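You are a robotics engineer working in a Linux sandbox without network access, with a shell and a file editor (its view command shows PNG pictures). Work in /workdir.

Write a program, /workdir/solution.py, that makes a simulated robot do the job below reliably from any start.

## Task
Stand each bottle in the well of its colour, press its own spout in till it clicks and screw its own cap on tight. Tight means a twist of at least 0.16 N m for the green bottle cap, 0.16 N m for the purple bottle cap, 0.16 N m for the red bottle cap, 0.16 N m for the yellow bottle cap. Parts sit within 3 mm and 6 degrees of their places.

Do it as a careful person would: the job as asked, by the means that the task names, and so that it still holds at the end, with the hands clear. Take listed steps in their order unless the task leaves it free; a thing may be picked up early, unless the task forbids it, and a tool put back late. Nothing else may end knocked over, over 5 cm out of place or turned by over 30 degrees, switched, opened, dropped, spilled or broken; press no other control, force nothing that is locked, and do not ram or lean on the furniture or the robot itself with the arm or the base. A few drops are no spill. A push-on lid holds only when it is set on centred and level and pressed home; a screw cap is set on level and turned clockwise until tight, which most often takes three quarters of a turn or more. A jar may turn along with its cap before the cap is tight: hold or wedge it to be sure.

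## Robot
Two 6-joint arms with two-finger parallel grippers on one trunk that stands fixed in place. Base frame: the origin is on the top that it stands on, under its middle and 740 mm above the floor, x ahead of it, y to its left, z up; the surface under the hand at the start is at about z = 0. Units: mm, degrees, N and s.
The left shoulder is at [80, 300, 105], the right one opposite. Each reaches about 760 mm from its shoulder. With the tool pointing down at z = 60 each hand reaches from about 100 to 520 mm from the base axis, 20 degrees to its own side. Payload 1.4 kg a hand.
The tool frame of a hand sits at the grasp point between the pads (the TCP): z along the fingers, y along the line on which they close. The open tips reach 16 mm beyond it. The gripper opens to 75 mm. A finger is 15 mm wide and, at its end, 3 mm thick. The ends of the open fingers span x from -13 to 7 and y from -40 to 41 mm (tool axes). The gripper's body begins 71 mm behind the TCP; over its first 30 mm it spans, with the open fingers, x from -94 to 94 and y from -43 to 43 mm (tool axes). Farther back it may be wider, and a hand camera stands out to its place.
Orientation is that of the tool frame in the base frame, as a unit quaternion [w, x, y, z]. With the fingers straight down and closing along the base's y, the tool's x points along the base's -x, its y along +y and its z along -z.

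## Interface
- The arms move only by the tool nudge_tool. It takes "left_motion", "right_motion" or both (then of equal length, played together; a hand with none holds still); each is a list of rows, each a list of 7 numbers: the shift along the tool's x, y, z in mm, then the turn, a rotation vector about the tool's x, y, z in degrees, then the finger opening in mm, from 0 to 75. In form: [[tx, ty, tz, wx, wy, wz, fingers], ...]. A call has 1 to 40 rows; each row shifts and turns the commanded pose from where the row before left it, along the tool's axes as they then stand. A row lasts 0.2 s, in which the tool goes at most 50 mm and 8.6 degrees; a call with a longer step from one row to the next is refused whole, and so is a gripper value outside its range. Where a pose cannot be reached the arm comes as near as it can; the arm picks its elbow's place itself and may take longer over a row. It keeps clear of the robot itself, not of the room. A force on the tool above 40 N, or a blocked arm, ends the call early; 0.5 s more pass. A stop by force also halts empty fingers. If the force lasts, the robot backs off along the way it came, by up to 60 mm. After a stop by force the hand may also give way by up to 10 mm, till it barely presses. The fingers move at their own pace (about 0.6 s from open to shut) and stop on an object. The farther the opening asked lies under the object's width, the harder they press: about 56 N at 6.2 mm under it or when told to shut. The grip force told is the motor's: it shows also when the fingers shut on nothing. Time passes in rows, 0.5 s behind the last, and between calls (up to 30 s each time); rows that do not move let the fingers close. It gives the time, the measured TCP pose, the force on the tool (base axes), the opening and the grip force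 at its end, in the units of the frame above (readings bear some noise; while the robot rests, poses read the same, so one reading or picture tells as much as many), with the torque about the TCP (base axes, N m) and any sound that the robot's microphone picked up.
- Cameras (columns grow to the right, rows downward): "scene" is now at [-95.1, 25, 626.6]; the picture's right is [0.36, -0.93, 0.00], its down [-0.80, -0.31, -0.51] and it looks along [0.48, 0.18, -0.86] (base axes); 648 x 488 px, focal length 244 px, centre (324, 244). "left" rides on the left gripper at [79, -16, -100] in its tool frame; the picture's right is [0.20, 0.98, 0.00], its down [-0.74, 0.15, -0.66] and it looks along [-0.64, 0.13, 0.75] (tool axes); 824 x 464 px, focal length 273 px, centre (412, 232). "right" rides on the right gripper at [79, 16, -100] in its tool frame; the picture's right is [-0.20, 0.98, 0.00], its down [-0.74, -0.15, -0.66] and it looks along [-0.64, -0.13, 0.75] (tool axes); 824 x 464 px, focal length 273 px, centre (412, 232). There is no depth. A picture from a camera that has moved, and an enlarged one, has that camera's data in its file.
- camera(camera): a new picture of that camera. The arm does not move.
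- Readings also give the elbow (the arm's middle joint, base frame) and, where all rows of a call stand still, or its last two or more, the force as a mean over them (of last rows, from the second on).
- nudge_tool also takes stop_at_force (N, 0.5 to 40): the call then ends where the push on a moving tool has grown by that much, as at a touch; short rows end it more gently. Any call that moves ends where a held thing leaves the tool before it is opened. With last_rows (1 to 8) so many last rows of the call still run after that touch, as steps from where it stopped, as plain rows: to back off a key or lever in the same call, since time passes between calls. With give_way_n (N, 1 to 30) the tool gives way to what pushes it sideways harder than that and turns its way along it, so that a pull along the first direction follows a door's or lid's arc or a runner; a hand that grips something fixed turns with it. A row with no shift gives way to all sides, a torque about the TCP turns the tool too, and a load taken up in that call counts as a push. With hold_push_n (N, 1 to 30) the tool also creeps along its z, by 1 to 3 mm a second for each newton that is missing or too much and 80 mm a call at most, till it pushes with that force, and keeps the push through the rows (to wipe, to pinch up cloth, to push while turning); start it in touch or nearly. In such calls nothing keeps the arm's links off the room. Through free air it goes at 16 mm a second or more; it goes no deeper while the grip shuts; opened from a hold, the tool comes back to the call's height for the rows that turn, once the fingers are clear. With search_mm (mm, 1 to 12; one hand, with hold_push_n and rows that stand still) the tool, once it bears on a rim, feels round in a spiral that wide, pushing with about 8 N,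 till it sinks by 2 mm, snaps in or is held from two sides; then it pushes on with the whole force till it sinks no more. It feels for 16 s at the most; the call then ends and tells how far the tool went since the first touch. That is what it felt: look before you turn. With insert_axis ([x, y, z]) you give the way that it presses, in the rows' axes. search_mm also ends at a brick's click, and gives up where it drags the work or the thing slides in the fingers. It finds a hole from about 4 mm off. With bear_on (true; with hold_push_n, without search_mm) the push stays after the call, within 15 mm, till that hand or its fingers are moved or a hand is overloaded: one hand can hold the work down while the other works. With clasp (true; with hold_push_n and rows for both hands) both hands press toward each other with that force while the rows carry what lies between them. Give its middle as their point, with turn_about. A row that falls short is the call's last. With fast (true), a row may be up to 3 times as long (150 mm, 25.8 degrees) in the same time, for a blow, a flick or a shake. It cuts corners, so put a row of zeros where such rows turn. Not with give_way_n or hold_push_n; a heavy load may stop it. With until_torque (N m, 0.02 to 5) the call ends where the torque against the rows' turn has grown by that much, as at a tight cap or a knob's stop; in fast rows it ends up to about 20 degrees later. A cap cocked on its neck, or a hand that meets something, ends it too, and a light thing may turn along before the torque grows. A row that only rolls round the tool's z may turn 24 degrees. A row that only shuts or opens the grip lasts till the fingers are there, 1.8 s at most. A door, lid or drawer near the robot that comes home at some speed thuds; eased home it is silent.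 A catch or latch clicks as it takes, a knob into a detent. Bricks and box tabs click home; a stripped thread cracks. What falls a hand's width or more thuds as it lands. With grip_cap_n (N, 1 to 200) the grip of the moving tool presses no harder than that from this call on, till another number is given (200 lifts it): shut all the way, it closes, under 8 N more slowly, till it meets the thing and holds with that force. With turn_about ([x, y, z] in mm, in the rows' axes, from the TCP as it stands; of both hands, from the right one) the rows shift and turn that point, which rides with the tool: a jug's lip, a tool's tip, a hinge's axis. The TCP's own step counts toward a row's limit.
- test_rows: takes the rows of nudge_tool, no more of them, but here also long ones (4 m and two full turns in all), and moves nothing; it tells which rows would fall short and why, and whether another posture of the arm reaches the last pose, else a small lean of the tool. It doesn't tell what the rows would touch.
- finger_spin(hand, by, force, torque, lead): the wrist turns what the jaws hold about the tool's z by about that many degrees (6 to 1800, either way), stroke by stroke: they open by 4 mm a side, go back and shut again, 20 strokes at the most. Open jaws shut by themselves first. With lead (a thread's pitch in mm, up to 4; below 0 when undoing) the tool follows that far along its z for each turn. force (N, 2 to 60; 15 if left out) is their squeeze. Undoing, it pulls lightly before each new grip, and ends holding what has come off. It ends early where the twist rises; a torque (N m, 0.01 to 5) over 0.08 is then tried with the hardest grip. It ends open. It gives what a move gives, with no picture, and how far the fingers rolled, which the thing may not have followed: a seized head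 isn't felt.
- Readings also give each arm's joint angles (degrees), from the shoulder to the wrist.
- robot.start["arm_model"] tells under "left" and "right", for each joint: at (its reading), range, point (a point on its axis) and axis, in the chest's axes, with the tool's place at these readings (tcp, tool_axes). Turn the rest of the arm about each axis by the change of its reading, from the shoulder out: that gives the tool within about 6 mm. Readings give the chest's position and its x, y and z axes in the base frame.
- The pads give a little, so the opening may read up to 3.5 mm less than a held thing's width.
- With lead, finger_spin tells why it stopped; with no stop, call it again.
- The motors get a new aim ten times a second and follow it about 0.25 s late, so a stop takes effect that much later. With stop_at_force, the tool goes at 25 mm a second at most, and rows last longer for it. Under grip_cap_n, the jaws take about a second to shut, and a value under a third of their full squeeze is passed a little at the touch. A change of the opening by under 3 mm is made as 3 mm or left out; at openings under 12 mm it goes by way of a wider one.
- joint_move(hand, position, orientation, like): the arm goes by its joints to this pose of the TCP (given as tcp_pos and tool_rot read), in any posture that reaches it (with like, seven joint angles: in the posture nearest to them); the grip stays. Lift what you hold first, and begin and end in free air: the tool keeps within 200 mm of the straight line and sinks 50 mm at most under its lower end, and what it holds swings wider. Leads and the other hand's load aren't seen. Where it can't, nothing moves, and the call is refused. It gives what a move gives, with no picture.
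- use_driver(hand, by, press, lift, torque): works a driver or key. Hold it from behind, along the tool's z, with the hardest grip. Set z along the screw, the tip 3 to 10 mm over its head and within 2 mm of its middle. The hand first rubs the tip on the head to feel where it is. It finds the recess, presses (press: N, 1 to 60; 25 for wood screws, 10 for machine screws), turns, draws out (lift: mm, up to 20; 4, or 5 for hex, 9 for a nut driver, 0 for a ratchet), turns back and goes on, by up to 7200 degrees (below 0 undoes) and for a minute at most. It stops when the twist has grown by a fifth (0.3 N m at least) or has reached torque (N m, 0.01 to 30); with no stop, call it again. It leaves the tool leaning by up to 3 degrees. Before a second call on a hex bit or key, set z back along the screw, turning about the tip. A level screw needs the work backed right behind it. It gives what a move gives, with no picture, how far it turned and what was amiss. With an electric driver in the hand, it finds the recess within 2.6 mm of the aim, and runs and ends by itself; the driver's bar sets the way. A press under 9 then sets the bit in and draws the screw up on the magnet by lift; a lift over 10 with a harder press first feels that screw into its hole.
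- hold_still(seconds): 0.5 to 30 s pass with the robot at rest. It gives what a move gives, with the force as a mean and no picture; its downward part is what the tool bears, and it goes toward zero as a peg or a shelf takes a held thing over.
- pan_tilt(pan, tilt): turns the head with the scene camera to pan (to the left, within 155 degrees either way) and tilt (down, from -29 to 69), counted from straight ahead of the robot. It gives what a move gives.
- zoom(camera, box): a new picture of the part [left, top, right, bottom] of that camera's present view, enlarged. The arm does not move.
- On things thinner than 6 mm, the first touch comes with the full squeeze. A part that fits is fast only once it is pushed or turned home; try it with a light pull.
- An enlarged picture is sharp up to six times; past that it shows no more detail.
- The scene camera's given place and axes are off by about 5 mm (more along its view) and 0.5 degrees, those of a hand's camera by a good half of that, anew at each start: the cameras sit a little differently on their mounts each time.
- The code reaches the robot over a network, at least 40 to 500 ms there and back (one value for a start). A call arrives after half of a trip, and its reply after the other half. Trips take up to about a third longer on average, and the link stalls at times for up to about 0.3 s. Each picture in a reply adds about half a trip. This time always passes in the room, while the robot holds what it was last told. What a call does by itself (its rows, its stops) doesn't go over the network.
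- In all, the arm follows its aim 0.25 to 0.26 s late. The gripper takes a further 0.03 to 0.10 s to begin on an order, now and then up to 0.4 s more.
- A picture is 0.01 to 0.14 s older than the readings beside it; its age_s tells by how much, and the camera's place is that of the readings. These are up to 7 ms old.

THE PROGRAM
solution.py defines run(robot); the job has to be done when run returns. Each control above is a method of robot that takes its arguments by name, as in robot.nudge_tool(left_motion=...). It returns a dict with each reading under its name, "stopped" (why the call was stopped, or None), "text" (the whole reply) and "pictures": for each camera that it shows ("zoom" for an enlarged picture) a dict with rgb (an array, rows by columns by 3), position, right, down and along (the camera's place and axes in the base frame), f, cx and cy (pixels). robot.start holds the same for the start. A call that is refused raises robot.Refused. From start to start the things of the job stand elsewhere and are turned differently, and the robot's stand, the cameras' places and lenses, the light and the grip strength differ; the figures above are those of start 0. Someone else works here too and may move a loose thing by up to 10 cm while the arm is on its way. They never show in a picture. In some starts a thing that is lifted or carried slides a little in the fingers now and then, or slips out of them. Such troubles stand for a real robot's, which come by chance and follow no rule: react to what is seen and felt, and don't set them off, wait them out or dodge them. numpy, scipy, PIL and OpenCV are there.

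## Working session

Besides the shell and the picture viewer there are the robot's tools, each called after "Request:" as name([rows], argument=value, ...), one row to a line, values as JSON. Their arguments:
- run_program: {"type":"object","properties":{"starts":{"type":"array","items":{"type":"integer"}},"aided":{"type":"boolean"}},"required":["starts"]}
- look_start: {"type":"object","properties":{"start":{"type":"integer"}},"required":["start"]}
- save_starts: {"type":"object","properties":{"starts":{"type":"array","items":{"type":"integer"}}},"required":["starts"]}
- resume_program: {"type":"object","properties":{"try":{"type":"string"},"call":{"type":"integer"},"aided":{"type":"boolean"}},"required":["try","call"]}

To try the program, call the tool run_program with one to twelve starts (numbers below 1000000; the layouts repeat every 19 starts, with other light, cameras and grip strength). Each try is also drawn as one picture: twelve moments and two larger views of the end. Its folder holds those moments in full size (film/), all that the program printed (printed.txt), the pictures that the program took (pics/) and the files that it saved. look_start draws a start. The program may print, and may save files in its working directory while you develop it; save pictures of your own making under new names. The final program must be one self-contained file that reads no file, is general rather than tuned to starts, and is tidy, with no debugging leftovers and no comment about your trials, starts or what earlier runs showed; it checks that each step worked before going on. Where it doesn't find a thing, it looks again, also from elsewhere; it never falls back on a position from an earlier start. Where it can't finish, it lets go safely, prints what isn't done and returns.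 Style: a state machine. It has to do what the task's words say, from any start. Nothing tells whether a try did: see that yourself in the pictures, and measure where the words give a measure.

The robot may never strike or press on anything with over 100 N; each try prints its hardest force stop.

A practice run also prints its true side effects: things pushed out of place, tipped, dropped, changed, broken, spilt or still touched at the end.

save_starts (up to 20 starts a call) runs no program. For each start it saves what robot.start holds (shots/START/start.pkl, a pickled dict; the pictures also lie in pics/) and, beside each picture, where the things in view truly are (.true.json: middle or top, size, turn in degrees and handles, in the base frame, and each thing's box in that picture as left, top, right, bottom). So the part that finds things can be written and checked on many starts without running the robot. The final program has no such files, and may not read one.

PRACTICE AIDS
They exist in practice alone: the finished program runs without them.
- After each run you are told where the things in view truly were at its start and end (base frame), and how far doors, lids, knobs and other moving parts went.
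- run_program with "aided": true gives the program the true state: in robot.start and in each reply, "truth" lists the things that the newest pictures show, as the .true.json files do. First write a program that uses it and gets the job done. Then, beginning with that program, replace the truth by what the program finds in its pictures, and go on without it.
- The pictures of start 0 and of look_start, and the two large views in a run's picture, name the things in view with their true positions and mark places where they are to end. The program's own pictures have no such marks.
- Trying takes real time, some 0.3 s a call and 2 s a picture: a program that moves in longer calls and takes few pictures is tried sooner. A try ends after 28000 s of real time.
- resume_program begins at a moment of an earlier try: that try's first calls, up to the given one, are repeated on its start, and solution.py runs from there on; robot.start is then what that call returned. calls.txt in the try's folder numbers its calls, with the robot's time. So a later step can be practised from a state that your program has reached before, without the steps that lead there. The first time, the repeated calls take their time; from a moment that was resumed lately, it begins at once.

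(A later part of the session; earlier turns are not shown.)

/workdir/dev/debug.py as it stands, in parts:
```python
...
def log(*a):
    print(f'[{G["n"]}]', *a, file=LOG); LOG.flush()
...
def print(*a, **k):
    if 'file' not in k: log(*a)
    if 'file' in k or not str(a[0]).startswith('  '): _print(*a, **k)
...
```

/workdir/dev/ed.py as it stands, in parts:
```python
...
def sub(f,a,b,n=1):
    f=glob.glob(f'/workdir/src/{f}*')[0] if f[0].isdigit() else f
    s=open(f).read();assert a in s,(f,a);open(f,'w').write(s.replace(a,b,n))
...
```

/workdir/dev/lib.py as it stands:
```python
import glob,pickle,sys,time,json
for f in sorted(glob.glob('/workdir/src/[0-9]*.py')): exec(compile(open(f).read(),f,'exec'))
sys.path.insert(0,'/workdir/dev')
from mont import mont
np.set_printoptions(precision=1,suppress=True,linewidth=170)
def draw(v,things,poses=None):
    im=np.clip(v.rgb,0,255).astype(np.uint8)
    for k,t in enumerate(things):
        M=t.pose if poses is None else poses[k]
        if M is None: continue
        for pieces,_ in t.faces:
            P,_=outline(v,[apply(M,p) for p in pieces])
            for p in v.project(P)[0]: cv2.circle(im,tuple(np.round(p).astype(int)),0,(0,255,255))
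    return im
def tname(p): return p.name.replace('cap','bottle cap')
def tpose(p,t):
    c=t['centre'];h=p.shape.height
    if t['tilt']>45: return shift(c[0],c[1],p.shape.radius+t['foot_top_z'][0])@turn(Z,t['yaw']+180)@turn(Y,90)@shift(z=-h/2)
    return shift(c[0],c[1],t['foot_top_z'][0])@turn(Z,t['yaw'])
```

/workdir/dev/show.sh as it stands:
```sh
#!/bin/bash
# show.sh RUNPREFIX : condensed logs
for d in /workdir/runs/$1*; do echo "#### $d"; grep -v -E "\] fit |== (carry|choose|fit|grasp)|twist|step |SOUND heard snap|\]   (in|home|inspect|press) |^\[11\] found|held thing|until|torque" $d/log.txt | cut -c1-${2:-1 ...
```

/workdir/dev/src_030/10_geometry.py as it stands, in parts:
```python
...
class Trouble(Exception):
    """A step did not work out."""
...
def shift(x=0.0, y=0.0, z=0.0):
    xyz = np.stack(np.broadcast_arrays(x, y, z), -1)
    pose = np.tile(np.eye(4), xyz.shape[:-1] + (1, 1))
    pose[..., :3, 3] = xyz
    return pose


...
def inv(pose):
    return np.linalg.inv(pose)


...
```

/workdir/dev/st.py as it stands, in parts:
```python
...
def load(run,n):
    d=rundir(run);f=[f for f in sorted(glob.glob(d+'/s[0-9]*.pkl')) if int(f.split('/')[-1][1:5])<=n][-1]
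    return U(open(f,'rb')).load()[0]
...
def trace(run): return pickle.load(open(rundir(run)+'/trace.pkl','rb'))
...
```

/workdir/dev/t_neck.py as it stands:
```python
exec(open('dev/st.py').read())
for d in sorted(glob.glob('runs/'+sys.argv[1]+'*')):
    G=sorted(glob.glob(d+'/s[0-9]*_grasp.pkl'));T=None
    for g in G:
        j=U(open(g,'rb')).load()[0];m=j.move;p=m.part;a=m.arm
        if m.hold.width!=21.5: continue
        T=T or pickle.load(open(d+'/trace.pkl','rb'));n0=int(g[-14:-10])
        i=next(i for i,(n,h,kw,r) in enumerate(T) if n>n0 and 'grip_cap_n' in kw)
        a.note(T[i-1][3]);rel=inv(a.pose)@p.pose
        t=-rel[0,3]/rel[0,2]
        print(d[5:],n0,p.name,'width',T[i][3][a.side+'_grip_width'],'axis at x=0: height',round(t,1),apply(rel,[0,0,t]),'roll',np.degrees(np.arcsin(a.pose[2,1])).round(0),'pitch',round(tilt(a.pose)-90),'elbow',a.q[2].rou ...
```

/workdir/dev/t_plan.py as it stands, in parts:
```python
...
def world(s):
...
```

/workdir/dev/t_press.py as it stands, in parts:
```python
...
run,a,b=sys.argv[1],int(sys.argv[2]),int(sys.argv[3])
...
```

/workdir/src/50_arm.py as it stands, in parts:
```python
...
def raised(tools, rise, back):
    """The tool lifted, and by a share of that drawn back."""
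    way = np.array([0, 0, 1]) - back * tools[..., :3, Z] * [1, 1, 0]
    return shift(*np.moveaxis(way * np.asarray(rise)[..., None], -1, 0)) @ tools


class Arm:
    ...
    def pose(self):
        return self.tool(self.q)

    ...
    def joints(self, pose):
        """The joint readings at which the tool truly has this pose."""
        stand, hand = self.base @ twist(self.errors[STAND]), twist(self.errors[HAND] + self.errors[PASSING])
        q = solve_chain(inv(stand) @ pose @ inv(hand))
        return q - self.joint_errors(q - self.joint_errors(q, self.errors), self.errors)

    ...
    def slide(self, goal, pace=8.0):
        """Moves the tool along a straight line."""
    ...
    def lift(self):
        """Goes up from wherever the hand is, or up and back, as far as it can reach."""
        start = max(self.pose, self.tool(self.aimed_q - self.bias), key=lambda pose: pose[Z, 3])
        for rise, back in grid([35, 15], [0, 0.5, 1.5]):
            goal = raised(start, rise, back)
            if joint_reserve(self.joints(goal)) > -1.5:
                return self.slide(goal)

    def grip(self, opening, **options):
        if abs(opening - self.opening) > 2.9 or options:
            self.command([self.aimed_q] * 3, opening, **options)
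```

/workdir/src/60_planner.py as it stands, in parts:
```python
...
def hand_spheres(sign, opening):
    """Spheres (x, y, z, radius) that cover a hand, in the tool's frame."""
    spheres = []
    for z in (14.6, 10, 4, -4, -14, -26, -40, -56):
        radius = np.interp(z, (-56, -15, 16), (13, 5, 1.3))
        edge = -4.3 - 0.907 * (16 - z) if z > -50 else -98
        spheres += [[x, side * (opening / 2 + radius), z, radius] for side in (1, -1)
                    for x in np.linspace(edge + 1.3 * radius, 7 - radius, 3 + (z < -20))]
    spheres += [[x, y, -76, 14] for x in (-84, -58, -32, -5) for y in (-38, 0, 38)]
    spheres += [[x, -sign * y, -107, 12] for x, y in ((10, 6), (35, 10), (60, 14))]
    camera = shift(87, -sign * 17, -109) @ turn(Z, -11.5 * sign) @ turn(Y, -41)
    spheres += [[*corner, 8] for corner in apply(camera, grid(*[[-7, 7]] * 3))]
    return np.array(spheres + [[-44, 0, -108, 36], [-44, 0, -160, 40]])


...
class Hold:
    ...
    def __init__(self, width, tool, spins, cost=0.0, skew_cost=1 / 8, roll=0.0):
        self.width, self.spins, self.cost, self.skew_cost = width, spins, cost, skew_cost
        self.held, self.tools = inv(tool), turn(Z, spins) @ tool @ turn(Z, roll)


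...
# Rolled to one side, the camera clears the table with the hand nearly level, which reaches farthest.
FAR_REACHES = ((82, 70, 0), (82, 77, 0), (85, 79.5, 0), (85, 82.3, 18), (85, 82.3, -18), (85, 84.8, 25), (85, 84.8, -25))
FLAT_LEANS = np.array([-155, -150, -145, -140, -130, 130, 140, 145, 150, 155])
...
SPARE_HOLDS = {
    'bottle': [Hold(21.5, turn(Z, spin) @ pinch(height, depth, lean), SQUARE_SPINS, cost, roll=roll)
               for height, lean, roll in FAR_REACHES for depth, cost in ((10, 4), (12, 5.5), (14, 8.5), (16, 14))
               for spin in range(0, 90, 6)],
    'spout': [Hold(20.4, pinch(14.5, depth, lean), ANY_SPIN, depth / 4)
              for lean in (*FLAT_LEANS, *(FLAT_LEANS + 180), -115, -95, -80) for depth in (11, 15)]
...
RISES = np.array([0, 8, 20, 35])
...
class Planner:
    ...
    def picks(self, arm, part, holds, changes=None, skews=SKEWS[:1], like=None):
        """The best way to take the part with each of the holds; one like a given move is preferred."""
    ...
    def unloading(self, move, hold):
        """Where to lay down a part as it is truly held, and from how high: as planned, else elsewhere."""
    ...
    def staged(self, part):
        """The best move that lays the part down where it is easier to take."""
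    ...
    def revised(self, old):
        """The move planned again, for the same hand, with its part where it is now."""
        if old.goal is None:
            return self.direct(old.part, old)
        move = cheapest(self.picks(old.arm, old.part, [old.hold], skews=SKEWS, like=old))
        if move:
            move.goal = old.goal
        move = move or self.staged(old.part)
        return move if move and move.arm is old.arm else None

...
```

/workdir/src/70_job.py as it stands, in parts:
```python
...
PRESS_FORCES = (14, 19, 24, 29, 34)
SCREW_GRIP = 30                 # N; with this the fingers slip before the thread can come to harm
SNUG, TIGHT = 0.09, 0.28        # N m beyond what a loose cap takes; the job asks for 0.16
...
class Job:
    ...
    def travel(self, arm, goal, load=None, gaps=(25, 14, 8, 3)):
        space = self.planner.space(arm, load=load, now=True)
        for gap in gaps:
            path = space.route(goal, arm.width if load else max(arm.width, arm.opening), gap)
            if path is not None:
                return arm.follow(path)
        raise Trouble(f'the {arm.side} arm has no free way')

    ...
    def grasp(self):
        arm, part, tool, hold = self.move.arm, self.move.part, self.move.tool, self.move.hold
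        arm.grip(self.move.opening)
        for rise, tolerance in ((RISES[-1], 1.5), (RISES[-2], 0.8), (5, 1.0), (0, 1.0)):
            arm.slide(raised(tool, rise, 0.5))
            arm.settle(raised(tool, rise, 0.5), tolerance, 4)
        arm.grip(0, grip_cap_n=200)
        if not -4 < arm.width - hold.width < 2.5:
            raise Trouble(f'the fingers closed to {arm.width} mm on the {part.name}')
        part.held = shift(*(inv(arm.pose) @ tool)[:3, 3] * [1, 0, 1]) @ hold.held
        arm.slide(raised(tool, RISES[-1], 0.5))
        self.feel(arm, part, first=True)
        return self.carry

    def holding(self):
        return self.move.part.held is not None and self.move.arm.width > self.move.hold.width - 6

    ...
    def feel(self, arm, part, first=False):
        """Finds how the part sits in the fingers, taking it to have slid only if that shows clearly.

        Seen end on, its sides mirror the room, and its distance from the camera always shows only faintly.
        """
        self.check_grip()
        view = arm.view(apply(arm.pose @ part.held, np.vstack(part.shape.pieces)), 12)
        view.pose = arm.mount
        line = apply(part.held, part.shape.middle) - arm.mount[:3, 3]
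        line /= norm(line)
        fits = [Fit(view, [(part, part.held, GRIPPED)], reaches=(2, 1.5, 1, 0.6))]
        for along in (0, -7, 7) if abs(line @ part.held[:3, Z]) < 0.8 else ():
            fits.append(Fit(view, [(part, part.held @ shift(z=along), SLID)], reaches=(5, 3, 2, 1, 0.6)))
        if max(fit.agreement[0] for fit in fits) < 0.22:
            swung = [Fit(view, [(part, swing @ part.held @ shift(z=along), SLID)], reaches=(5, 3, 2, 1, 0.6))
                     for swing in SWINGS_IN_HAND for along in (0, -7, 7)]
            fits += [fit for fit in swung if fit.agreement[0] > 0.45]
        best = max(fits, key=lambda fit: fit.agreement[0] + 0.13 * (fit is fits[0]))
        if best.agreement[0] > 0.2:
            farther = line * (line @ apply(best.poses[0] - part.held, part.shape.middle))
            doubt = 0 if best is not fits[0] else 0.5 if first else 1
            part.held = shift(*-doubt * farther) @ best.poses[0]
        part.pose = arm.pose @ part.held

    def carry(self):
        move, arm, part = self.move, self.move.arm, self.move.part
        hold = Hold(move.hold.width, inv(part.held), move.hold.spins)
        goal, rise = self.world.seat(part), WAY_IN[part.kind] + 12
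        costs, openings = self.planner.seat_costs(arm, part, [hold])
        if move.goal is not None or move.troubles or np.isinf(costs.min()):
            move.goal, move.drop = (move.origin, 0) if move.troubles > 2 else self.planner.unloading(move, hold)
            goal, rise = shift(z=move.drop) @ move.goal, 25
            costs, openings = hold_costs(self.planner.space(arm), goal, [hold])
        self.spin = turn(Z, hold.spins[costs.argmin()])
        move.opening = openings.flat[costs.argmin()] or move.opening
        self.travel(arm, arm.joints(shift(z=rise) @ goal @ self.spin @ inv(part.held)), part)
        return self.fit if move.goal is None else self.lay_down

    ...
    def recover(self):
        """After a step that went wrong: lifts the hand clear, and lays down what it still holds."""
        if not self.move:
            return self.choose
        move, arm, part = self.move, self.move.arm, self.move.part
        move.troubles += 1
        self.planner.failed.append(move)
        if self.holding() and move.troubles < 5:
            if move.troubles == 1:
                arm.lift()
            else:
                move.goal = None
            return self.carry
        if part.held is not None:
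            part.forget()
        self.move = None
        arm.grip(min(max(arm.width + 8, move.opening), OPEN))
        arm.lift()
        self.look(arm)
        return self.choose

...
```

```bash
cd /workdir && for r in 027 028 029; do head -c 1500 runs/${r}_start8/printed.txt; echo; done; python dev/t_press.py 034_start61 211 231 | cut -c1-200; cat dev/t_press.py
```

```text
 [-10  20 -30  40   0   0] -> [ -9.9  20.4 -30.1  40.4   0.    0.3] [ 0.6  1.4 -3.6] [-0.1, 0.2, 0.2] True []
 [-10.   47.5 -55.   15.    0.    0. ] -> [-10.   47.4 -55.3  15.5   0.    0.1] [-1.   0.2  1.2] [1.0, -0.5, 1.0] True []
 [-10.  51. -62.  15.   0.   0.] -> [ -9.9  51.8 -64.3  16.6   0.    0.2] [-0.7  0.9  3.1] [6.7, -0.3, 3.0] True []
 [-10.  53. -66.  15.   0.   0.] -> [-10.   52.7 -65.4  14.7   0.    0.2] [-0.1  0.2 -0.4] [2.8, -1.2, 0.9] True []
 [-10.  54. -68.  15.   0.   0.] -> [-10.   52.5 -65.7  13.6  -0.1   0.2] [-1.8  0.8  4.9] [-3.5, 1.2, -0.9] True []
 [-10.  55. -70.  15.   0.   0.] -> [-10.   53.  -66.7  13.    0.    0.2] [-2.   0.5  5.4] [3.9, -1.3, 0.7] True []
 [-10.  56. -72.  15.   0.   0.] -> [-10.1  53.4 -66.7  12.   -0.1   0.2] [-1.4 -0.1  1.2] [-6.1, 1.2, -2.3] True []
 [-10.  57. -74.  15.   0.   0.] -> [-10.   55.1 -68.8  12.5  -0.1   0.2] [ 1.6  0.1 -8.4] [6.0, -1.0, -1.2] True []
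 [-10.   57.8 -75.5  15.    0.    0. ] -> [-10.   55.9 -72.2  13.3  -0.1   0.2] [-1.3  0.2  3.1] [-3.6, -0.1, 0.2] True []
 [-10.  55. -70.  15.   0.   0.] -> [ -9.9  54.4 -68.9  14.6   0.    0.2] [-0.2  1.2 -0.8] [-0.3, -0.2, -0.6] True []
 [-10.  50. -60.  15.   0.   0.] -> [-10.   49.1 -58.   14.2  -0.1   0.1] [-1.1  1.1 -2.6] [-8.4, 1.6, -3.1] True []
back [-10  10 -10  40   0   0] -> [-10.   10.   -9.7  39.5   0.1  -0.1] [ 0.5 -0.4 -1.4] [2.5, -0.1, 0.6] True []
fast [-10.   55.  -71.5  15.    0.    0. ] -> [-10.1  54.8 -74.2  16.    0.    0. ] [-6.   0.1 18
fast [ 60. -70.  15.] [-0.  -0.3  0.1] [-0.3  0.7  2.1]
 wiggle [ 60. -70.  15.] [-0.8  1.4 -0.8] [-0.3  1.6  0.9]
 jm [ 60. -70.  15.] [-0.8  1.7 -1. ] [-0.2  0.2  0. ]
 home [ 10. -10.  40.] [ 0.4  0.6 -0.1] [-0.2 -0.8 -7. ]
slow [ 60. -70.  15.] [-1.1  1.2 -1.3] [-1.4 -0.8  9.5]
  settle [ 60. -70.  15.] [-2.2  5.2 -2.6] [-0.6  0.4 -5.6]
  settle [ 60. -70.  15.] [-0.3  1.8 -0.1] [  0.2  -0.  -10.8]
  settle [ 60. -70.  15.] [ 1.1 -1.   1.5] [  0.9   0.1 -11.6]
fast [ 58. -70.  40.] [-0.9  1.5 -0.7] [-0.9  0.8  1.7]
 wiggle [ 58. -70.  40.] [-1.   2.8 -1.4] [-0.3 -0.3 -4.4]
 jm [ 58. -70.  40.] [-1.   2.6 -1.4] [-0.2 -0.1 -2.8]
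 home [ 10. -10.  40.] [ 0.3  1.6 -0.6] [ -1.1   0.9 -11.6]
slow [ 58. -70.  40.] [ 0.6 -1.5  0.8] [0.1 0.8 2.1]
  settle [ 58. -70.  40.] [-0.2  1.  -0.5] [ 0.2 -0.3 -3. ]
  settle [ 58. -70.  40.] [ 0.6 -2.   1. ] [-0.3 -0.3  4.5]
  settle [ 58. -70.  40.] [-0.6  2.  -0.9] [ 0.1  1.1 -4.8]
fast [ 78. -68.  -3.] [ 0.5 -1.   0.9] [ 0.   1.  -0.9]
 wiggle [ 78. -68.  -3.] [ 0.1  0.1 -0. ] [ 0.1  0.9 -2. ]
 jm [ 78. -68.  -3.] [ 0.1  0.2 -0.2] [ 0.1  0.5 -2.8]
 home [ 10. -10.  40.] [ 0.3 -0.2 -0.3] [ 2.1 -0.6  0.3]
slow [ 78. -68.  -3.] [ 0.7 -1.1  1.5] [-0.9  0.8 -6.9]
  settle [ 78. -68.  -3.] [-1.   1.8 -1.8] [0.4 0.2 4.2]
  settle [ 78. -68.  -3.] [-0.2 -0.1 -0.3] [0.4 0.  4.7]
  settle [ 78. -68.  -3.] [-1.7  3.9 -2.5] [-0.9  0.2 -0.6]

9.2 | 0.4 1.3 -3.7 5.9 -7.8 | 0.1 0.1 0.1 0.1 0.1 | 0.0 0.0 0.0 0.0 0.0 | -3.8 -0.3 -0.3 -0.3 -0.3 [-0.4 -0.6 -0.3]
0.6 | 1.2 0.1 -4.8 -1.7 -5.2 | 1.1 -2.3 0.1 0.1 0.1 | 21.8 -26.8 4.2 0.2 1.3 | 3.1 -0.7 -0.7 -0.7 -0.7 [ 0.  -0.1 -0.7]
3.6 | 2.8 2.0 0.4 0.4 0.4 | -1.6 0.7 -0.6 -0.6 -0.6 | 4.0 -7.6 -4.9 -2.2 -0.6 | 9.1 -0.5 -0.5 -0.5 -0.5 [-0.2  0.1 -0.5]
0.0 | 0.0 1.8 1.6 1.5 0.2 | -0.1 0.0 0.0 0.0 0.0 | 1.0 -0.6 -0.6 -0.6 -0.6 | 2.6 -8.2 -0.8 0.2 0.2 [ 0.4 -0.8  0.2]
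-1.0 | -1.0 1.1 1.1 1.1 0.7 | 2.7 0.9 -0.7 -0.7 -0.7 | 1.7 -1.1 -1.1 -1.1 -1.6 | 3.1 0.6 0.6 0.6 0.6 [0.2 0.  0.6]

212 left 2 [789.3, 467.9, 106.4] None 35.0 [-13.  68.   0.  42. -12.  98.  25.] None
213 left 2 [789.3, 466.8, 114.2] None 35.0 [-13.  67.   0.  43. -13.  98.  25.] None
214 left 2 [788.5, 466.9, 115.8] None 35.0 [-13.  66.   0.  44. -13.  98.  25.] None
215 left 4 [796.3, 468.7, 109.5] None 35.0 [-13.  70.   0.  38. -12.  98.  25.] None
216 left 2 [796.2, 468.9, 106.0] None 35.0 [-13.  70.   0.  38. -12.  98.  25.] None
217 left 2 [795.7, 469.0, 99.1] None 35.0 [-13.  71.   0.  39. -13.  98.  25.] None
218 left 2 [795.4, 469.3, 99.6] None 35.0 [-13.  71.   0.  38. -12.  98.  25.] None
219 left 2 [795.4, 469.4, 99.8] None 35.0 [-13.  71.   0.  38. -12.  98.  25.] None
220 left 4 [803.0, 471.4, 86.7] None 35.0 [-13.  76.   0.  30. -10.  98.  25.] None
221 left 2 [803.0, 471.4, 86.8] None 35.0 [-13.  76.   0.  30. -10.  98.  25.] None
222 left 2 [803.0, 471.7, 87.2] None 35.0 [-13.  76.   0.  31. -10.  98.  25.] None
223 left 2 [802.0, 471.7, 82.4] None 35.0 [-13.  76.   0.  32. -11.  98.  25.] None
224 left 2 [801.8, 471.8, 82.2] None 35.0 [-13.  75.   0.  33. -11.  98.  25.] None
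225 left 2 [804.9, 473.4, 83.1] None 35.0 [-13.  77.   0.  29. -10.  98.  25.] None
226 left 2 [805.3, 472.6, 82.6] None 35.0 [-13.  78.   0.  29. -10.  98.  25.] None
227 left 2 [805.3, 472.7, 82.6] None 35.0 [-13.  77.   0.  29. -10.  98.  25.] None
228 left 2 [805.2, 473.0, 82.7] None 35.0 [-13.  78.   0.  29. -10.  98.  25.] None
229 left 2 [805.2, 473.4, 82.5] None 35.0 [-13.  78.   0.  29. -10.  98.  25.] None
230 left 3 [806.5, 473.7, 89.2] [-1.03, -0.28, 0.56] 0.0 [-13.  78.   0.  28. -10.  98.  25.] None
231 left 3 [805.8, 473.5, 85.3] [-0.55, -0.14, 0.09] 35.0 [-13.  78.   0.  28. -10.  98.  25.] None
exec(open('dev/st.py').read())
import sys
run,a,b=sys.argv[1],int(sys.argv[2]),int(sys.argv[3])
for n,h,kw,r in trace(run):
    if a<=n<=b: print(n,h,len(kw.get(h+'_motion',[])),r[h+'_tcp_pos'],r.get(h+'_mean force'),r[h+'_grip_width'],np.round(r[h+'_joint angles']),r.get('heard'))
```

```bash
cd /workdir && python - <<'EOF'
import glob,re,collections
R=collections.defaultdict(list)
for f in sorted(glob.glob('runs/030*/log.txt')):
    cur={}
    for l in open(f):
        m=re.match(r'\[(\d+)\] fit .*\] (\w+) (\w+):([\d.]+)\[',l)
        if m: cur.setdefault((m[1],m[3]),[]).append(float(m[4]))
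    for (n,k),v in cur.items(): R[k].append(max(v))
import numpy as np
for k,v in R.items(): print(k,len(v),np.percentile(v,[0,2,5,10,25,50,75,100]))
EOF
```

```text
cap 119 [0.16   0.2136 0.287  0.348  0.515  0.63   0.66   0.78  ]
bottle 94 [0.21   0.4732 0.55   0.57   0.6    0.62   0.69   0.98  ]
spout 128 [0.11   0.2116 0.264  0.327  0.39   0.545  0.6325 0.9   ]
```

```bash
cd /workdir && cat dev/ed.py && python - <<'EOF'
exec(open('dev/ed.py').read())
sub('60',"spheres += [[*corner, 8] for","spheres += [[*corner, 6.5] for")
sub('60',"FAR_REACHES = ((82, 70, 0), (82, 77, 0), (85, 79.5, 0), (85, 82.3, 18), (85, 82.3, -18), (85, 84.8, 25), (85, 84.8, -25))",
 "FAR_REACHES = ((82, 70, 0), (82, 77, 0), (85, 80.6, 0), (85, 84.3, 18), (85, 84.3, -18), (85, 86.8, 25), (85, 86.8, -25))")
sub('60',"self.width, self.spins, self.cost, self.skew_cost = width, spins, cost, skew_cost\n","self.width, self.spins, self.cost, self.skew_cost, self.roll = width, spins, cost, skew_cost, roll\n")
sub('70',"""        arm.grip(0, grip_cap_n=200)
        if not -4 < arm.width - hold.width < 2.5:
            raise Trouble(f'the fingers closed to {arm.width} mm on the {part.name}')
        part.held = shift(*(inv(arm.pose) @ tool)[:3, 3] * [1, 0, 1]) @ hold.held
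""","""        arm.grip(0, grip_cap_n=LIGHT_GRIP if hold.roll else FULL_GRIP)
        held = shift(*(inv(arm.pose) @ tool)[:3, 3] * [1, 0, 1]) @ hold.held
        if hold.roll:
            arm.slide(raised(tool, RISES[-2], 0.5))
            arm.grip(0, grip_cap_n=FULL_GRIP)
        if not -4 < arm.width - hold.width < 2.5:
            raise Trouble(f'the fingers closed to {arm.width} mm on the {part.name}')
        part.held = held
""")
sub('70',"SCREW_GRIP = 30 ","FULL_GRIP = 200                 # N; as hard as the fingers can\nLIGHT_GRIP = 4                  # N; lifted with this, a part tilts square instead of jamming on the table\nSCREW_GRIP = 30 ")
sub('70',"for fit in fits) < 0.22:","for fit in fits) < (0.5 if part.kind == 'bottle' else 0.22):")
EOF
cat > dev/t_far10.py <<'EOF'
exec(open('dev/st.py').read())
for run,n in (('034_start61',205),('034_start42',195),('034_start80',191),('034_start99',205)):
    j=load(run,n);a=j.arms[0];p=j.world.parts['bottle','yellow']
    M=sorted(j.planner.picks(a,p,SPARE_HOLDS['bottle']),key=lambda m:m.cost)
    seen=set()
    for m in M:
        T=inv(m.hold.held);k=(m.hold.roll,round((inv(m.tool)@p.pose@[0,0,85,1])[2]))
        if m.cost<99 and k not in seen and len(seen)<5: seen.add(k);print(run,k,round(m.cost,1),a.joints(m.tool),m.opening)
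EOF
python dev/t_far10.py
```

```text
import glob
def sub(f,a,b,n=1):
    f=glob.glob(f'/workdir/src/{f}*')[0] if f[0].isdigit() else f
    s=open(f).read();assert a in s,(f,a);open(f,'w').write(s.replace(a,b,n))
def between(f,a,b,new):
    f=glob.glob(f'/workdir/src/{f}*')[0] if f[0].isdigit() else f
    s=open(f).read();i=s.index(a);j=s.index(b,i) if b else len(s);open(f,'w').write(s[:i]+new+s[j:])
034_start61 (-25, 12) 11.1 [ 13.1  78.8 -61.1 -12.9   6.  -24.4] 35.5
034_start61 (-25, 10) 11.3 [ 13.1  80.7 -64.9 -10.9   6.  -24.4] 35.5
034_start61 (-25, 14) 13.0 [ 13.1  77.3 -58.1 -14.4   6.  -24.4] 35.5
034_start61 (-18, 14) 15.4 [ 12.6  79.7 -65.9  -6.5   6.5 -17.7] 35.5
034_start61 (-25, 16) 18.1 [ 13.1  76.  -55.5 -15.7   6.  -24.4] 35.5
034_start99 (-25, 12) 11.6 [ 12.8  79.1 -62.2 -12.    7.7 -24.7] 35.5
034_start99 (-25, 10) 12.1 [ 12.8  81.2 -66.4  -9.9   7.7 -24.7] 35.5
034_start99 (-25, 14) 13.4 [ 12.8  77.5 -59.  -13.6   7.7 -24.7] 35.5
034_start99 (-18, 14) 16.9 [ 12.3  80.6 -68.2  -5.    8.2 -18. ] 35.5
034_start99 (-25, 16) 18.1 [ 12.8  76.2 -56.4 -14.9   7.7 -24.7] 35.5
```

```bash
cd /workdir && python build.py --stop "all(b.done for b in job.world.of_kind('bottle')) or G['n']>300"
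```

```text
(no output)
```

Request:
run_program(starts=[42,61,80,99])

```text
start 42: the program ran to its end; ended at 419 s after 251 calls; force stops 0; side effects: none; picture: runs/036_start42/film.png
truly, at the start (base frame, mm): green bottle middle [294.0, 461.0, 44.0], turned 31.0 degrees; purple bottle middle [659.0, 442.0, 44.0], turned -116.0 degrees; red bottle middle [363.0, 351.0, 44.0], turned 180.0 degrees; green spout middle [297.0, 141.0, 11.0], turned -116.0 degrees; green bottle cap middle [560.0, 96.0, 16.0], turned 51.0 degrees; purple spout middle [324.0, -50.0, 11.0], turned -56.0 degrees; purple bottle cap middle [264.0, 241.0, 16.0], turned 139.0 degrees; red spout middle [492.0, 9.0, 11.0], turned -106.0 degrees; red bottle cap middle [359.0, 249.0, 16.0], turned 14.0 degrees; yellow spout middle [509.0, 365.0, 11.0], turned -144.0 degrees; yellow bottle cap middle [237.0, -170.0, 16.0], turned -142.0 degrees; spout board middle [175.0, 23.0, 8.0], turned -135.0 degrees; bottle leaflet middle [675.0, -52.0, 133.0], turned -141.0 degrees
truly, at the end (base frame, mm): green bottle middle [527.0, 262.0, 52.0], turned -45.0 degrees; purple bottle middle [477.0, 211.0, 52.0], turned -135.0 degrees; red bottle middle [425.0, 160.0, 52.0], turned 135.0 degrees; yellow bottle middle [375.0, 110.0, 52.0], turned 45.0 degrees; green spout middle [297.0, 141.0, 11.0], turned -116.0 degrees; green bottle cap middle [560.0, 96.0, 16.0], turned 51.0 degrees; purple spout middle [324.0, -50.0, 11.0], turned -56.0 degrees; purple bottle cap middle [264.0, 241.0, 16.0], turned 139.0 degrees; red spout middle [492.0, 9.0, 11.0], turned -106.0 degrees; red bottle cap middle [359.0, 249.0, 16.0], turned 14.0 degrees; yellow spout middle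 [509.0, 365.0, 11.0], turned -144.0 degrees; yellow bottle cap middle [237.0, -170.0, 16.0], turned -142.0 degrees; spout board middle [175.0, 23.0, 8.0], turned -135.0 degrees; bottle leaflet middle [675.0, -52.0, 133.0], turned -141.0 degrees
calls 251 done gb pb rb yb

start 61: the program ran to its end; ended at 433 s after 246 calls; force stops 0; side effects: none; picture: runs/036_start61/film.png
truly, at the start (base frame, mm): green bottle middle [294.0, 461.0, 44.0], turned 31.0 degrees; purple bottle middle [659.0, 442.0, 44.0], turned -116.0 degrees; red bottle middle [363.0, 351.0, 44.0], turned 180.0 degrees; green spout middle [297.0, 141.0, 11.0], turned -116.0 degrees; green bottle cap middle [560.0, 96.0, 16.0], turned 51.0 degrees; purple spout middle [324.0, -50.0, 11.0], turned -56.0 degrees; purple bottle cap middle [264.0, 241.0, 16.0], turned 139.0 degrees; red spout middle [492.0, 9.0, 11.0], turned -106.0 degrees; red bottle cap middle [359.0, 249.0, 16.0], turned 14.0 degrees; yellow spout middle [509.0, 365.0, 11.0], turned -144.0 degrees; yellow bottle cap middle [237.0, -170.0, 16.0], turned -142.0 degrees; spout board middle [175.0, 23.0, 8.0], turned -135.0 degrees; bottle leaflet middle [675.0, -52.0, 133.0], turned -141.0 degrees
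truly, at the end (base frame, mm): green bottle middle [528.0, 261.0, 52.0], turned -46.0 degrees; purple bottle middle [477.0, 211.0, 52.0], turned -135.0 degrees; red bottle middle [425.0, 160.0, 52.0], turned 134.0 degrees; yellow bottle middle [374.0, 109.0, 52.0], turned 45.0 degrees; green spout middle [297.0, 141.0, 11.0], turned -116.0 degrees; green bottle cap middle [560.0, 96.0, 16.0], turned 51.0 degrees; purple spout middle [324.0, -50.0, 11.0], turned -56.0 degrees; purple bottle cap middle [264.0, 241.0, 16.0], turned 139.0 degrees; red spout middle [492.0, 9.0, 11.0], turned -106.0 degrees; red bottle cap middle [359.0, 249.0, 16.0], turned 14.0 degrees; yellow spout middle [509.0, 365.0, 11.0], turned -144.0 degrees; yellow bottle cap middle [237.0, -170.0, 16.0], turned -142.0 degrees; spout board middle [175.0, 23.0, 8.0], turned -135.0 degrees; bottle leaflet middle [675.0, -52.0, 133.0], turned -141.0 degrees
calls 246 done gb pb rb yb

start 80: the program ran to its end; ended at 454 s after 250 calls; force stops 0; side effects: none; picture: runs/036_start80/film.png
truly, at the start (base frame, mm): green bottle middle [294.0, 461.0, 44.0], turned 31.0 degrees; purple bottle middle [659.0, 442.0, 44.0], turned -116.0 degrees; red bottle middle [363.0, 351.0, 44.0], turned 180.0 degrees; green spout middle [297.0, 141.0, 11.0], turned -116.0 degrees; green bottle cap middle [560.0, 96.0, 16.0], turned 51.0 degrees; purple spout middle [324.0, -50.0, 11.0], turned -56.0 degrees; purple bottle cap middle [264.0, 241.0, 16.0], turned 139.0 degrees; red spout middle [492.0, 9.0, 11.0], turned -106.0 degrees; red bottle cap middle [359.0, 249.0, 16.0], turned 14.0 degrees; yellow spout middle [509.0, 365.0, 11.0], turned -144.0 degrees; yellow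 bottle cap middle [237.0, -170.0, 16.0], turned -142.0 degrees; spout board middle [175.0, 23.0, 8.0], turned -135.0 degrees; bottle leaflet middle [675.0, -52.0, 133.0], turned -141.0 degrees
truly, at the end (base frame, mm): green bottle middle [527.0, 262.0, 52.0], turned -45.0 degrees; purple bottle middle [477.0, 211.0, 52.0], turned -136.0 degrees; red bottle middle [425.0, 160.0, 52.0], turned 135.0 degrees; yellow bottle middle [375.0, 109.0, 52.0], turned 45.0 degrees; green spout middle [297.0, 141.0, 11.0], turned -116.0 degrees; green bottle cap middle [560.0, 96.0, 16.0], turned 51.0 degrees; purple spout middle [324.0, -50.0, 11.0], turned -56.0 degrees; purple bottle cap middle [264.0, 241.0, 16.0], turned 139.0 degrees; red spout middle [492.0, 9.0, 11.0], turned -106.0 degrees; red bottle cap middle [359.0, 249.0, 16.0], turned 14.0 degrees; yellow spout middle [509.0, 365.0, 11.0], turned -144.0 degrees; yellow bottle cap middle [237.0, -170.0, 16.0], turned -142.0 degrees; spout board middle [175.0, 23.0, 8.0], turned -135.0 degrees; bottle leaflet middle [675.0, -52.0, 133.0], turned -141.0 degrees
calls 250 done gb pb rb yb

start 99: the program ran to its end; ended at 457 s after 279 calls; force stops 0; side effects: none; picture: runs/036_start99/film.png
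truly, at the start (base frame, mm): green bottle middle [294.0, 461.0, 44.0], turned 31.0 degrees; purple bottle middle [659.0, 442.0, 44.0], turned -116.0 degrees; red bottle middle [363.0, 351.0, 44.0], turned 180.0 degrees; green spout middle [297.0, 141.0, 11.0], turned -116.0 degrees; green bottle cap middle [560.0, 96.0, 16.0], turned 51.0 degrees; purple spout middle [324.0, -50.0, 11.0], turned -56.0 degrees; purple bottle cap middle [264.0, 241.0, 16.0], turned 139.0 degrees; red spout middle [492.0, 9.0, 11.0], turned -106.0 degrees; red bottle cap middle [359.0, 249.0, 16.0], turned 14.0 degrees; yellow spout middle [509.0, 365.0, 11.0], turned -144.0 degrees; yellow bottle cap middle [237.0, -170.0, 16.0], turned -142.0 degrees; spout board middle [175.0, 23.0, 8.0], turned -135.0 degrees; bottle leaflet middle [675.0, -52.0, 133.0], turned -141.0 degrees
truly, at the end (base frame, mm): green bottle middle [527.0, 262.0, 52.0], turned -45.0 degrees; purple bottle middle [477.0, 211.0, 52.0], turned -135.0 degrees; red bottle middle [426.0, 160.0, 52.0], turned 135.0 degrees; yellow bottle middle [376.0, 109.0, 52.0], turned 45.0 degrees; green spout middle [157.0, 177.0, 10.0], turned 165.0 degrees; green bottle cap middle [560.0, 96.0, 16.0], turned 51.0 degrees; purple spout middle [324.0, -50.0, 11.0], turned -56.0 degrees; purple bottle cap middle [264.0, 241.0, 16.0], turned 139.0 degrees; red spout middle [492.0, 9.0, 11.0], turned -106.0 degrees; red bottle cap middle [359.0, 249.0, 16.0], turned 14.0 degrees; yellow spout middle [509.0, 365.0, 11.0], turned -144.0 degrees; yellow bottle cap middle [237.0, -170.0, 16.0], turned -142.0 degrees; spout board middle [175.0, 23.0, 8.0], turned -135.0 degrees; bottle leaflet middle [675.0, -52.0, 133.0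], turned -141.0 degrees
calls 279 done gb pb rb yb
```

```bash
cd /workdir; python dev/t_neck.py 036; dev/show.sh 036 170 | awk -F'[][]' '$2>185 || /####/' | head -60; for s in 42 61 80 99; do python - <<EOF
exec(open('dev/st.py').read())
T=trace('036_start$s')
for i,(n,h,kw,r) in enumerate(T):
    if kw.get('grip_cap_n')==4:
        print([(x[3]['left_tcp_pos'][2],x[3]['left_grip_width']) for x in T[i-1:i+4]])
EOF
done
```

```text
036_start42 170 yellow bottle width 21.7 axis at x=0: height 86.9 [ 0.  -0.2  9.8] roll -25.0 pitch 3 elbow -62.0 dist 778.9
036_start61 174 yellow bottle width 24.7 axis at x=0: height 86.1 [ 0.   0.4 12.8] roll -25.0 pitch 3 elbow -60.0 dist 779.6
036_start80 171 yellow bottle width 23.8 axis at x=0: height 86.1 [ 0.  -0.1 16.1] roll -25.0 pitch 3 elbow -63.0 dist 780.8
036_start99 214 yellow bottle width 23.9 axis at x=0: height 85.4 [ 0.   0.4 12. ] roll -25.0 pitch 3 elbow -64.0 dist 779.8
#### /workdir/runs/036_start42
[192] == lay_down t=334 cpu=30
[206] == approach yellow bottle right  cost 2.1 w36 o50.0 pitch 60 t=0 cpu=31
[244]   wiggled [ 0.3 -0.4 15.6] [0.4, -0.5, -2.2]
#### /workdir/runs/036_start61
[196] == lay_down t=353 cpu=32
[208] == approach yellow bottle right  cost 2.2 w36 o50.0 pitch 60 t=0 cpu=33
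[240]   wiggled [ 0.  -0.7 16.4] [-0.5, -0.3, -1.2]
#### /workdir/runs/036_start80
[192] == lay_down t=366 cpu=35
[207] == approach yellow bottle right  cost 2.1 w36 o50.0 pitch 60 t=0 cpu=36
#### /workdir/runs/036_start99
[193] == lay_down t=325 cpu=32
[208] == approach yellow bottle left stage cost 17.8 w21.5 o35.5 pitch 3 t=0 cpu=35
[230] == lay_down t=390 cpu=40
[243] == approach yellow bottle right  cost 2.1 w36 o50.0 pitch 60 t=0 cpu=41
[(79.6, 35.7), (81.2, 21.7), (81.8, 21.7), (81.7, 21.0), (89.1, 21.0)]
[(80.0, 35.0), (81.5, 24.7), (85.7, 21.3), (86.7, 20.5), (89.9, 20.5)]
[(80.0, 37.7), (82.6, 23.8), (85.0, 23.5), (86.7, 21.2), (94.8, 21.2)]
[(80.2, 35.4), (83.3, 23.9), (84.8, 23.9), (85.9, 22.1), (92.7, 22.1)]
```

```bash
cd /workdir && grep -h "grasp yellow bottle left" runs/036*/log.txt; cat > dev/t_far10.py <<'EOF'
exec(open('dev/st.py').read())
for run,n in (('036_start80',171),('036_start99',214)):
    j=load(run,n);a=j.arms[0];p=j.world.parts['bottle','yellow'];m=j.move
    print('chosen',m.hold.roll,(inv(m.tool)@p.pose@[0,0,85,1]),a.joints(m.tool),a.errors[:12])
    M=sorted(j.planner.picks(a,p,SPARE_HOLDS['bottle']),key=lambda m:m.cost)
    seen=set()
    for m in M:
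        T=inv(m.hold.held);k=(m.hold.roll,round((inv(m.tool)@p.pose@[0,0,85,1])[2]))
        if m.cost<99 and k not in seen and len(seen)<5: seen.add(k);print(run,k,round(m.cost,1),a.joints(m.tool),m.opening)
EOF
python dev/t_far10.py; python dev/t_press.py 036_start80 171 192 | cut -c1-150
```

```text
[170] == grasp yellow bottle left stage cost 10.2 w21.5 o35.5 pitch 3 t=0 cpu=28
[174] == grasp yellow bottle left stage cost 11.3 w21.5 o35.5 pitch 3 t=0 cpu=30
[171] == grasp yellow bottle left stage cost 20.8 w21.5 o35.5 pitch 3 t=0 cpu=27
[214] == grasp yellow bottle left stage cost 12.0 w21.5 o35.5 pitch 3 t=0 cpu=38
chosen -25 [ 0.9  0.4 16.   1. ] [ 16.4  80.1 -63.8 -11.8  -7.5 -23.3] [-11.8   0.1   0.    0.2  -1.2   0.1   0.    0.9   0.   -1.7  -0.9  -1. ]
036_start80 (-25, 12) 12.0 [ 12.9  79.9 -63.2 -12.2   8.  -24.2] 35.5
036_start80 (-25, 10) 13.1 [ 12.9  82.2 -67.9  -9.8   8.  -24.2] 35.5
036_start80 (-25, 14) 13.6 [ 12.8  78.2 -59.8 -13.9   8.  -24.2] 35.5
036_start80 (-18, 14) 18.0 [ 12.4  81.6 -69.6  -5.    8.4 -17.6] 35.5
036_start80 (-25, 16) 18.1 [ 12.8  76.8 -57.  -15.3   8.1 -24.2] 35.5
chosen -25 [ 0.9  0.4 12.   1. ] [ 12.5  79.6 -63.1 -11.6   8.8 -24.7] [-6.6 -4.8 -0.1  0.3 -1.3  0.  -0.   0.9 -0.  -1.8 -0.8 -0.7]
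036_start99 (-25, 12) 12.0 [ 12.5  79.6 -63.1 -11.6   8.8 -24.7] 35.5
036_start99 (-25, 10) 13.0 [ 12.6  81.9 -67.8  -9.2   8.8 -24.7] 35.5
036_start99 (-25, 14) 13.6 [ 12.5  77.9 -59.7 -13.3   8.8 -24.7] 35.5
036_start99 (-25, 16) 18.1 [ 12.5  76.5 -56.9 -14.7   8.9 -24.7] 35.5
036_start99 (-18, 14) 18.5 [ 13.8  81.6 -70.2  -4.1   1.6 -17.3] 35.5
172 left 2 [787.9, 476.2, 116.6] None 37.7 [-17.  68.   0.  42. -16.  82.  23.] None
173 left 2 [787.6, 476.0, 117.3] None 37.7 [-17.  68.   0.  42. -16.  82.  23.] None
174 left 2 [787.6, 476.0, 116.9] None 37.7 [-17.  68.   0.  43. -16.  82.  23.] None
175 left 2 [787.7, 475.8, 116.3] None 37.7 [-17.  68.   0.  43. -16.  82.  23.] None
176 left 2 [787.5, 475.9, 115.4] None 37.7 [-17.  68.   0.  43. -16.  82.  23.] None
177 left 4 [794.7, 477.2, 98.1] None 37.7 [-17.  72.   0.  38. -16.  82.  23.] None
178 left 2 [794.8, 476.9, 98.3] None 37.7 [-16.  72.   0.  38. -16.  82.  23.] None
179 left 2 [794.8, 476.9, 98.3] None 37.7 [-16.  72.   0.  38. -16.  82.  23.] None
180 left 2 [794.6, 477.3, 98.4] None 37.7 [-17.  72.   0.  38. -16.  82.  23.] None
181 left 2 [794.7, 477.0, 98.0] None 37.7 [-17.  72.   0.  38. -15.  82.  23.] None
182 left 4 [801.3, 480.0, 87.4] None 37.7 [-17.  77.   0.  30. -13.  82.  23.] None
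183 left 2 [802.0, 477.5, 86.6] None 37.7 [-16.  77.   0.  30. -13.  82.  23.] None
184 left 2 [801.9, 478.1, 83.3] None 37.7 [-16.  78.   0.  31. -14.  83.  23.] None
185 left 2 [802.0, 478.0, 84.1] None 37.7 [-16.  78.   0.  31. -14.  83.  23.] None
186 left 2 [804.5, 478.3, 80.0] None 37.7 [-16.  80.   0.  27. -12.  83.  23.] None
187 left 3 [805.2, 479.4, 82.6] [0.48, 0.09, 0.5] 23.8 [-16.  80.   0.  27. -13.  83.  23.] None
188 left 4 [795.6, 477.1, 85.0] None 23.5 [-16.  74.   0.  37. -16.  83.  23.] None
189 left 3 [795.2, 477.1, 86.7] [1.11, 0.63, -1.1] 21.2 [-16.  74.   0.  37. -16.  83.  23.] None
190 left 4 [786.5, 474.7, 94.8] None 21.2 [-16.  69.   0.  44. -16.  82.  23.] None
192 left 40 [390.7, -131.7, 104.4] [0.2, 0.0, 0.54] 21.2 [ 52.  22.   0. 120. -41.  90.  12.] None
```

```bash
cd /workdir && grep -l "slipped out" runs/*/log.txt; grep -h "held thing\|leaves\|left the" runs/0[2-3]*/log.txt | cut -c1-160 | sort | uniq -c | sort -rn | head; echo; grep -h "changed" runs/030*/log.txt runs/036*/log.txt| cut -c1-140 | head -40
```

```text
      1 [971] STOP stopped in row 8 (left hand): the held thing left the tool; the commanded pose is now the measured one []
      1 [971] STOP stopped in row 23 (left hand): the held thing left the tool; the commanded pose is now the measured one []
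      1 [959] STOP stopped in row 4 (left hand): the held thing left the tool; the commanded pose is now the measured one []
      1 [951] STOP stopped in row 21 (left hand): the held thing left the tool; the commanded pose is now the measured one []
      1 [935] STOP stopped in row 16 (right hand): the held thing left the tool; the commanded pose is now the measured one []
      1 [909] STOP stopped in row 23 (left hand): the held thing left the tool; the commanded pose is now the measured one []
      1 [832] STOP stopped in row 23 (left hand): the held thing left the tool; the commanded pose is now the measured one []
      1 [800] STOP stopped in row 18 (right hand): the held thing left the tool; the commanded pose is now the measured one []
      1 [746] STOP stopped in row 20 (left hand): the held thing left the tool; the commanded pose is now the measured one []
      1 [736] STOP stopped in row 20 (right hand): the held thing left the tool; the commanded pose is now the measured one []

[28] changed red cap [ 678.5 -485.5   15.9] [ 678.7 -485.6   15.9] dot -1.0 ev 0.08
[118] changed red cap [ 678.5 -486.1   15.8] [ 678.7 -485.7   15.8] dot -1.0 ev 0.03
[255] changed yellow spout [ 466.7 -583.    10.4] [ 398.  -605.8   10.4] dot 0.9 ev 0.00
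[321] changed purple spout [ 684.3 -328.    10.4] [ 687.  -326.8   10.6] dot -1.0 ev 0.00
[326] changed purple spout [ 685.3 -327.3   10.7] [ 684.3 -325.4   10.4] dot -1.0 ev 0.00
[165] changed green cap [565.7 101.9  15.5] [552.9 101.7  16. ] dot -0.2 ev 0.63
[167] changed green cap [552.9 101.7  16. ] [565.8 102.1  16. ] dot 0.2 ev 0.08
[285] changed green cap [566.1 102.3  15.7] [567.8 102.6  15.8] dot -1.0 ev 0.52
[84] changed green cap [342.3   0.6  15.8] [342.5   0.7  15.8] dot -1.0 ev 0.17
[226] changed green cap [342.2   0.3  15.9] [338.9  -0.8  15.7] dot -1.0 ev 1.29
[425] changed red cap [298.2 320.7  16. ] [236.5 403.1  16. ] dot -0.2 ev 1.10
[389] changed green spout [269.4  90.4  10.3] [277.6  67.6  10.2] dot 1.0 ev 0.00
[1029] changed red cap [257.3 140.9  16. ] [269.8 150.1  16.7] dot 1.0 ev 0.47
[375] changed green spout [184.8 190.1  10.3] [192.9 197.1  10.3] dot -1.0 ev 0.00
[381] changed green spout [192.7 195.4  10.3] [191.7 193.   10.2] dot -1.0 ev 0.00
[285] changed green cap [392.9  -4.9  15.7] [389.  -17.4  16. ] dot -0.2 ev 0.00
[317] changed green cap [389.2 -17.6  16. ] [392.2  -4.3  16. ] dot -0.2 ev 0.60
[714] changed purple cap [519.5 122.2  15.4] [524.1 110.8  16. ] dot 0.6 ev 0.60
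[716] changed purple cap [524.1 110.8  16. ] [518.6 120.9  16. ] dot 0.6 ev 1.70
[406] changed red spout [233.9 -51.3  10.1] [ 214.8 -141.2   10.3] dot 1.0 ev 0.00
[27] changed red cap [ 703.6 -138.1   15.9] [ 703.6 -138.    15.9] dot -1.0 ev 0.09
[170] changed yellow cap [ 669.6 -363.6   15.9] [ 670.9 -364.2   15.9] dot -1.0 ev 0.08
[214] changed yellow cap [ 670.9 -364.2   15.9] [ 669.7 -363.3   15.9] dot -1.0 ev 0.02
[269] changed red cap [ 703.7 -137.9   15.9] [ 704.2 -138.2   15.8] dot -1.0 ev 0.06
[76] changed purple bottle [378.3 640.3  44. ] [392.6 628.2  44.2] dot 1.0 ev 0.00
[132] changed yellow bottle [811.5 483.2  44. ] [824.1 486.5  44. ] dot 1.0 ev 0.00
[166] changed green cap [561.5  97.3  16. ] [564.   80.2  16. ] dot -0.2 ev 0.00
[168] changed yellow bottle [824.4 486.6  44. ] [811.7 482.9  44. ] dot 1.0 ev 0.00
[168] changed green cap [564.5  79.9  16. ] [561.5  96.   16. ] dot -0.1 ev 0.13
[161] changed green cap [555.4  93.5  16. ] [560.3  75.4  16. ] dot -0.2 ev 0.00
[163] changed green cap [560.3  75.4  16. ] [555.6  91.7  16. ] dot -0.2 ev 0.15
```

```bash
cd /workdir && grep -H "held thing" runs/*/log.txt | cut -d: -f1 | uniq -c; f=$(grep -l "held thing" runs/030*/log.txt | head -1); grep -B3 -A3 "held thing" $f | grep -v "\] fit" | cut -c1-150 | head -30
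```

```text
      4 runs/022_start6/log.txt
      1 runs/023_start0/log.txt
      3 runs/023_start1/log.txt
      1 runs/023_start16/log.txt
      1 runs/023_start3/log.txt
      1 runs/025_start27/log.txt
      1 runs/025_start35/log.txt
      2 runs/030_start38/log.txt
      1 runs/030_start46/log.txt
      1 runs/030_start52/log.txt
[636]   twist 750 149 0.04 30.7 False
[640]   twist 900 150 0.06 30.7 False
[644]   twist 1050 150 0.04 30.7 False
[648] STOP stopped in row 24 (left hand): the held thing left the tool; the commanded pose is now the measured one []
[648]   twist 1200 151 0.04 0.0 True
[652]   step 5 0.26
[653]   step 10 0.43
--
[820]   twist 750 150 0.07 31.0 False
[824]   twist 900 149 0.01 31.0 False
[828]   twist 1050 149 0.04 30.7 False
[832] STOP stopped in row 23 (left hand): the held thing left the tool; the commanded pose is now the measured one []
[832]   twist 1200 149 0.04 0.0 True
[836]   step 5 0.15
[837]   step 10 0.18
```

```bash
cd /workdir && python - <<'EOF'
exec(open('dev/ed.py').read())
sub('60',"""        if move:
            move.goal = old.goal
        move = move or self.staged(old.part)
""","""        if move and move.cost < 14:
            move.goal = old.goal
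        else:
            move = self.staged(old.part)
""")
sub('70',"move.goal, move.drop = (move.origin, 0) if move.troubles > 2 else self.planner.unloading(move, hold)","move.goal, move.drop = self.planner.unloading(move, hold)")
sub('70',"""        if self.holding() and move.troubles < 5:
            if move.troubles == 1:
                arm.lift()
            else:
                move.goal = None
            return self.carry
        if part.held is not None:
""","""        if self.holding() and move.troubles < 3:
            if move.troubles == 1:
                arm.lift()
            else:
                move.goal = None
            return self.carry
        if self.holding() and move.troubles == 3:
            self.travel(arm, arm.joints(raised(move.tool, RISES[-1], 0.5)), part)
            arm.slide(move.tool)
        if part.held is not None:
""")
sub('70','''"""After a step that went wrong: lifts the hand clear, and lays down what it still holds."""''','''"""After a step that went wrong: lifts the hand clear. What it still holds is laid down, or else put back."""''')
EOF
python build.py && python -c "print([(s, s%19) for s in (103,111,130,129,116,121,125,128,114,119,123,131)])"
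```

```text
[(103, 8), (111, 16), (130, 16), (129, 15), (116, 2), (121, 7), (125, 11), (128, 14), (114, 0), (119, 5), (123, 9), (131, 17)]
```

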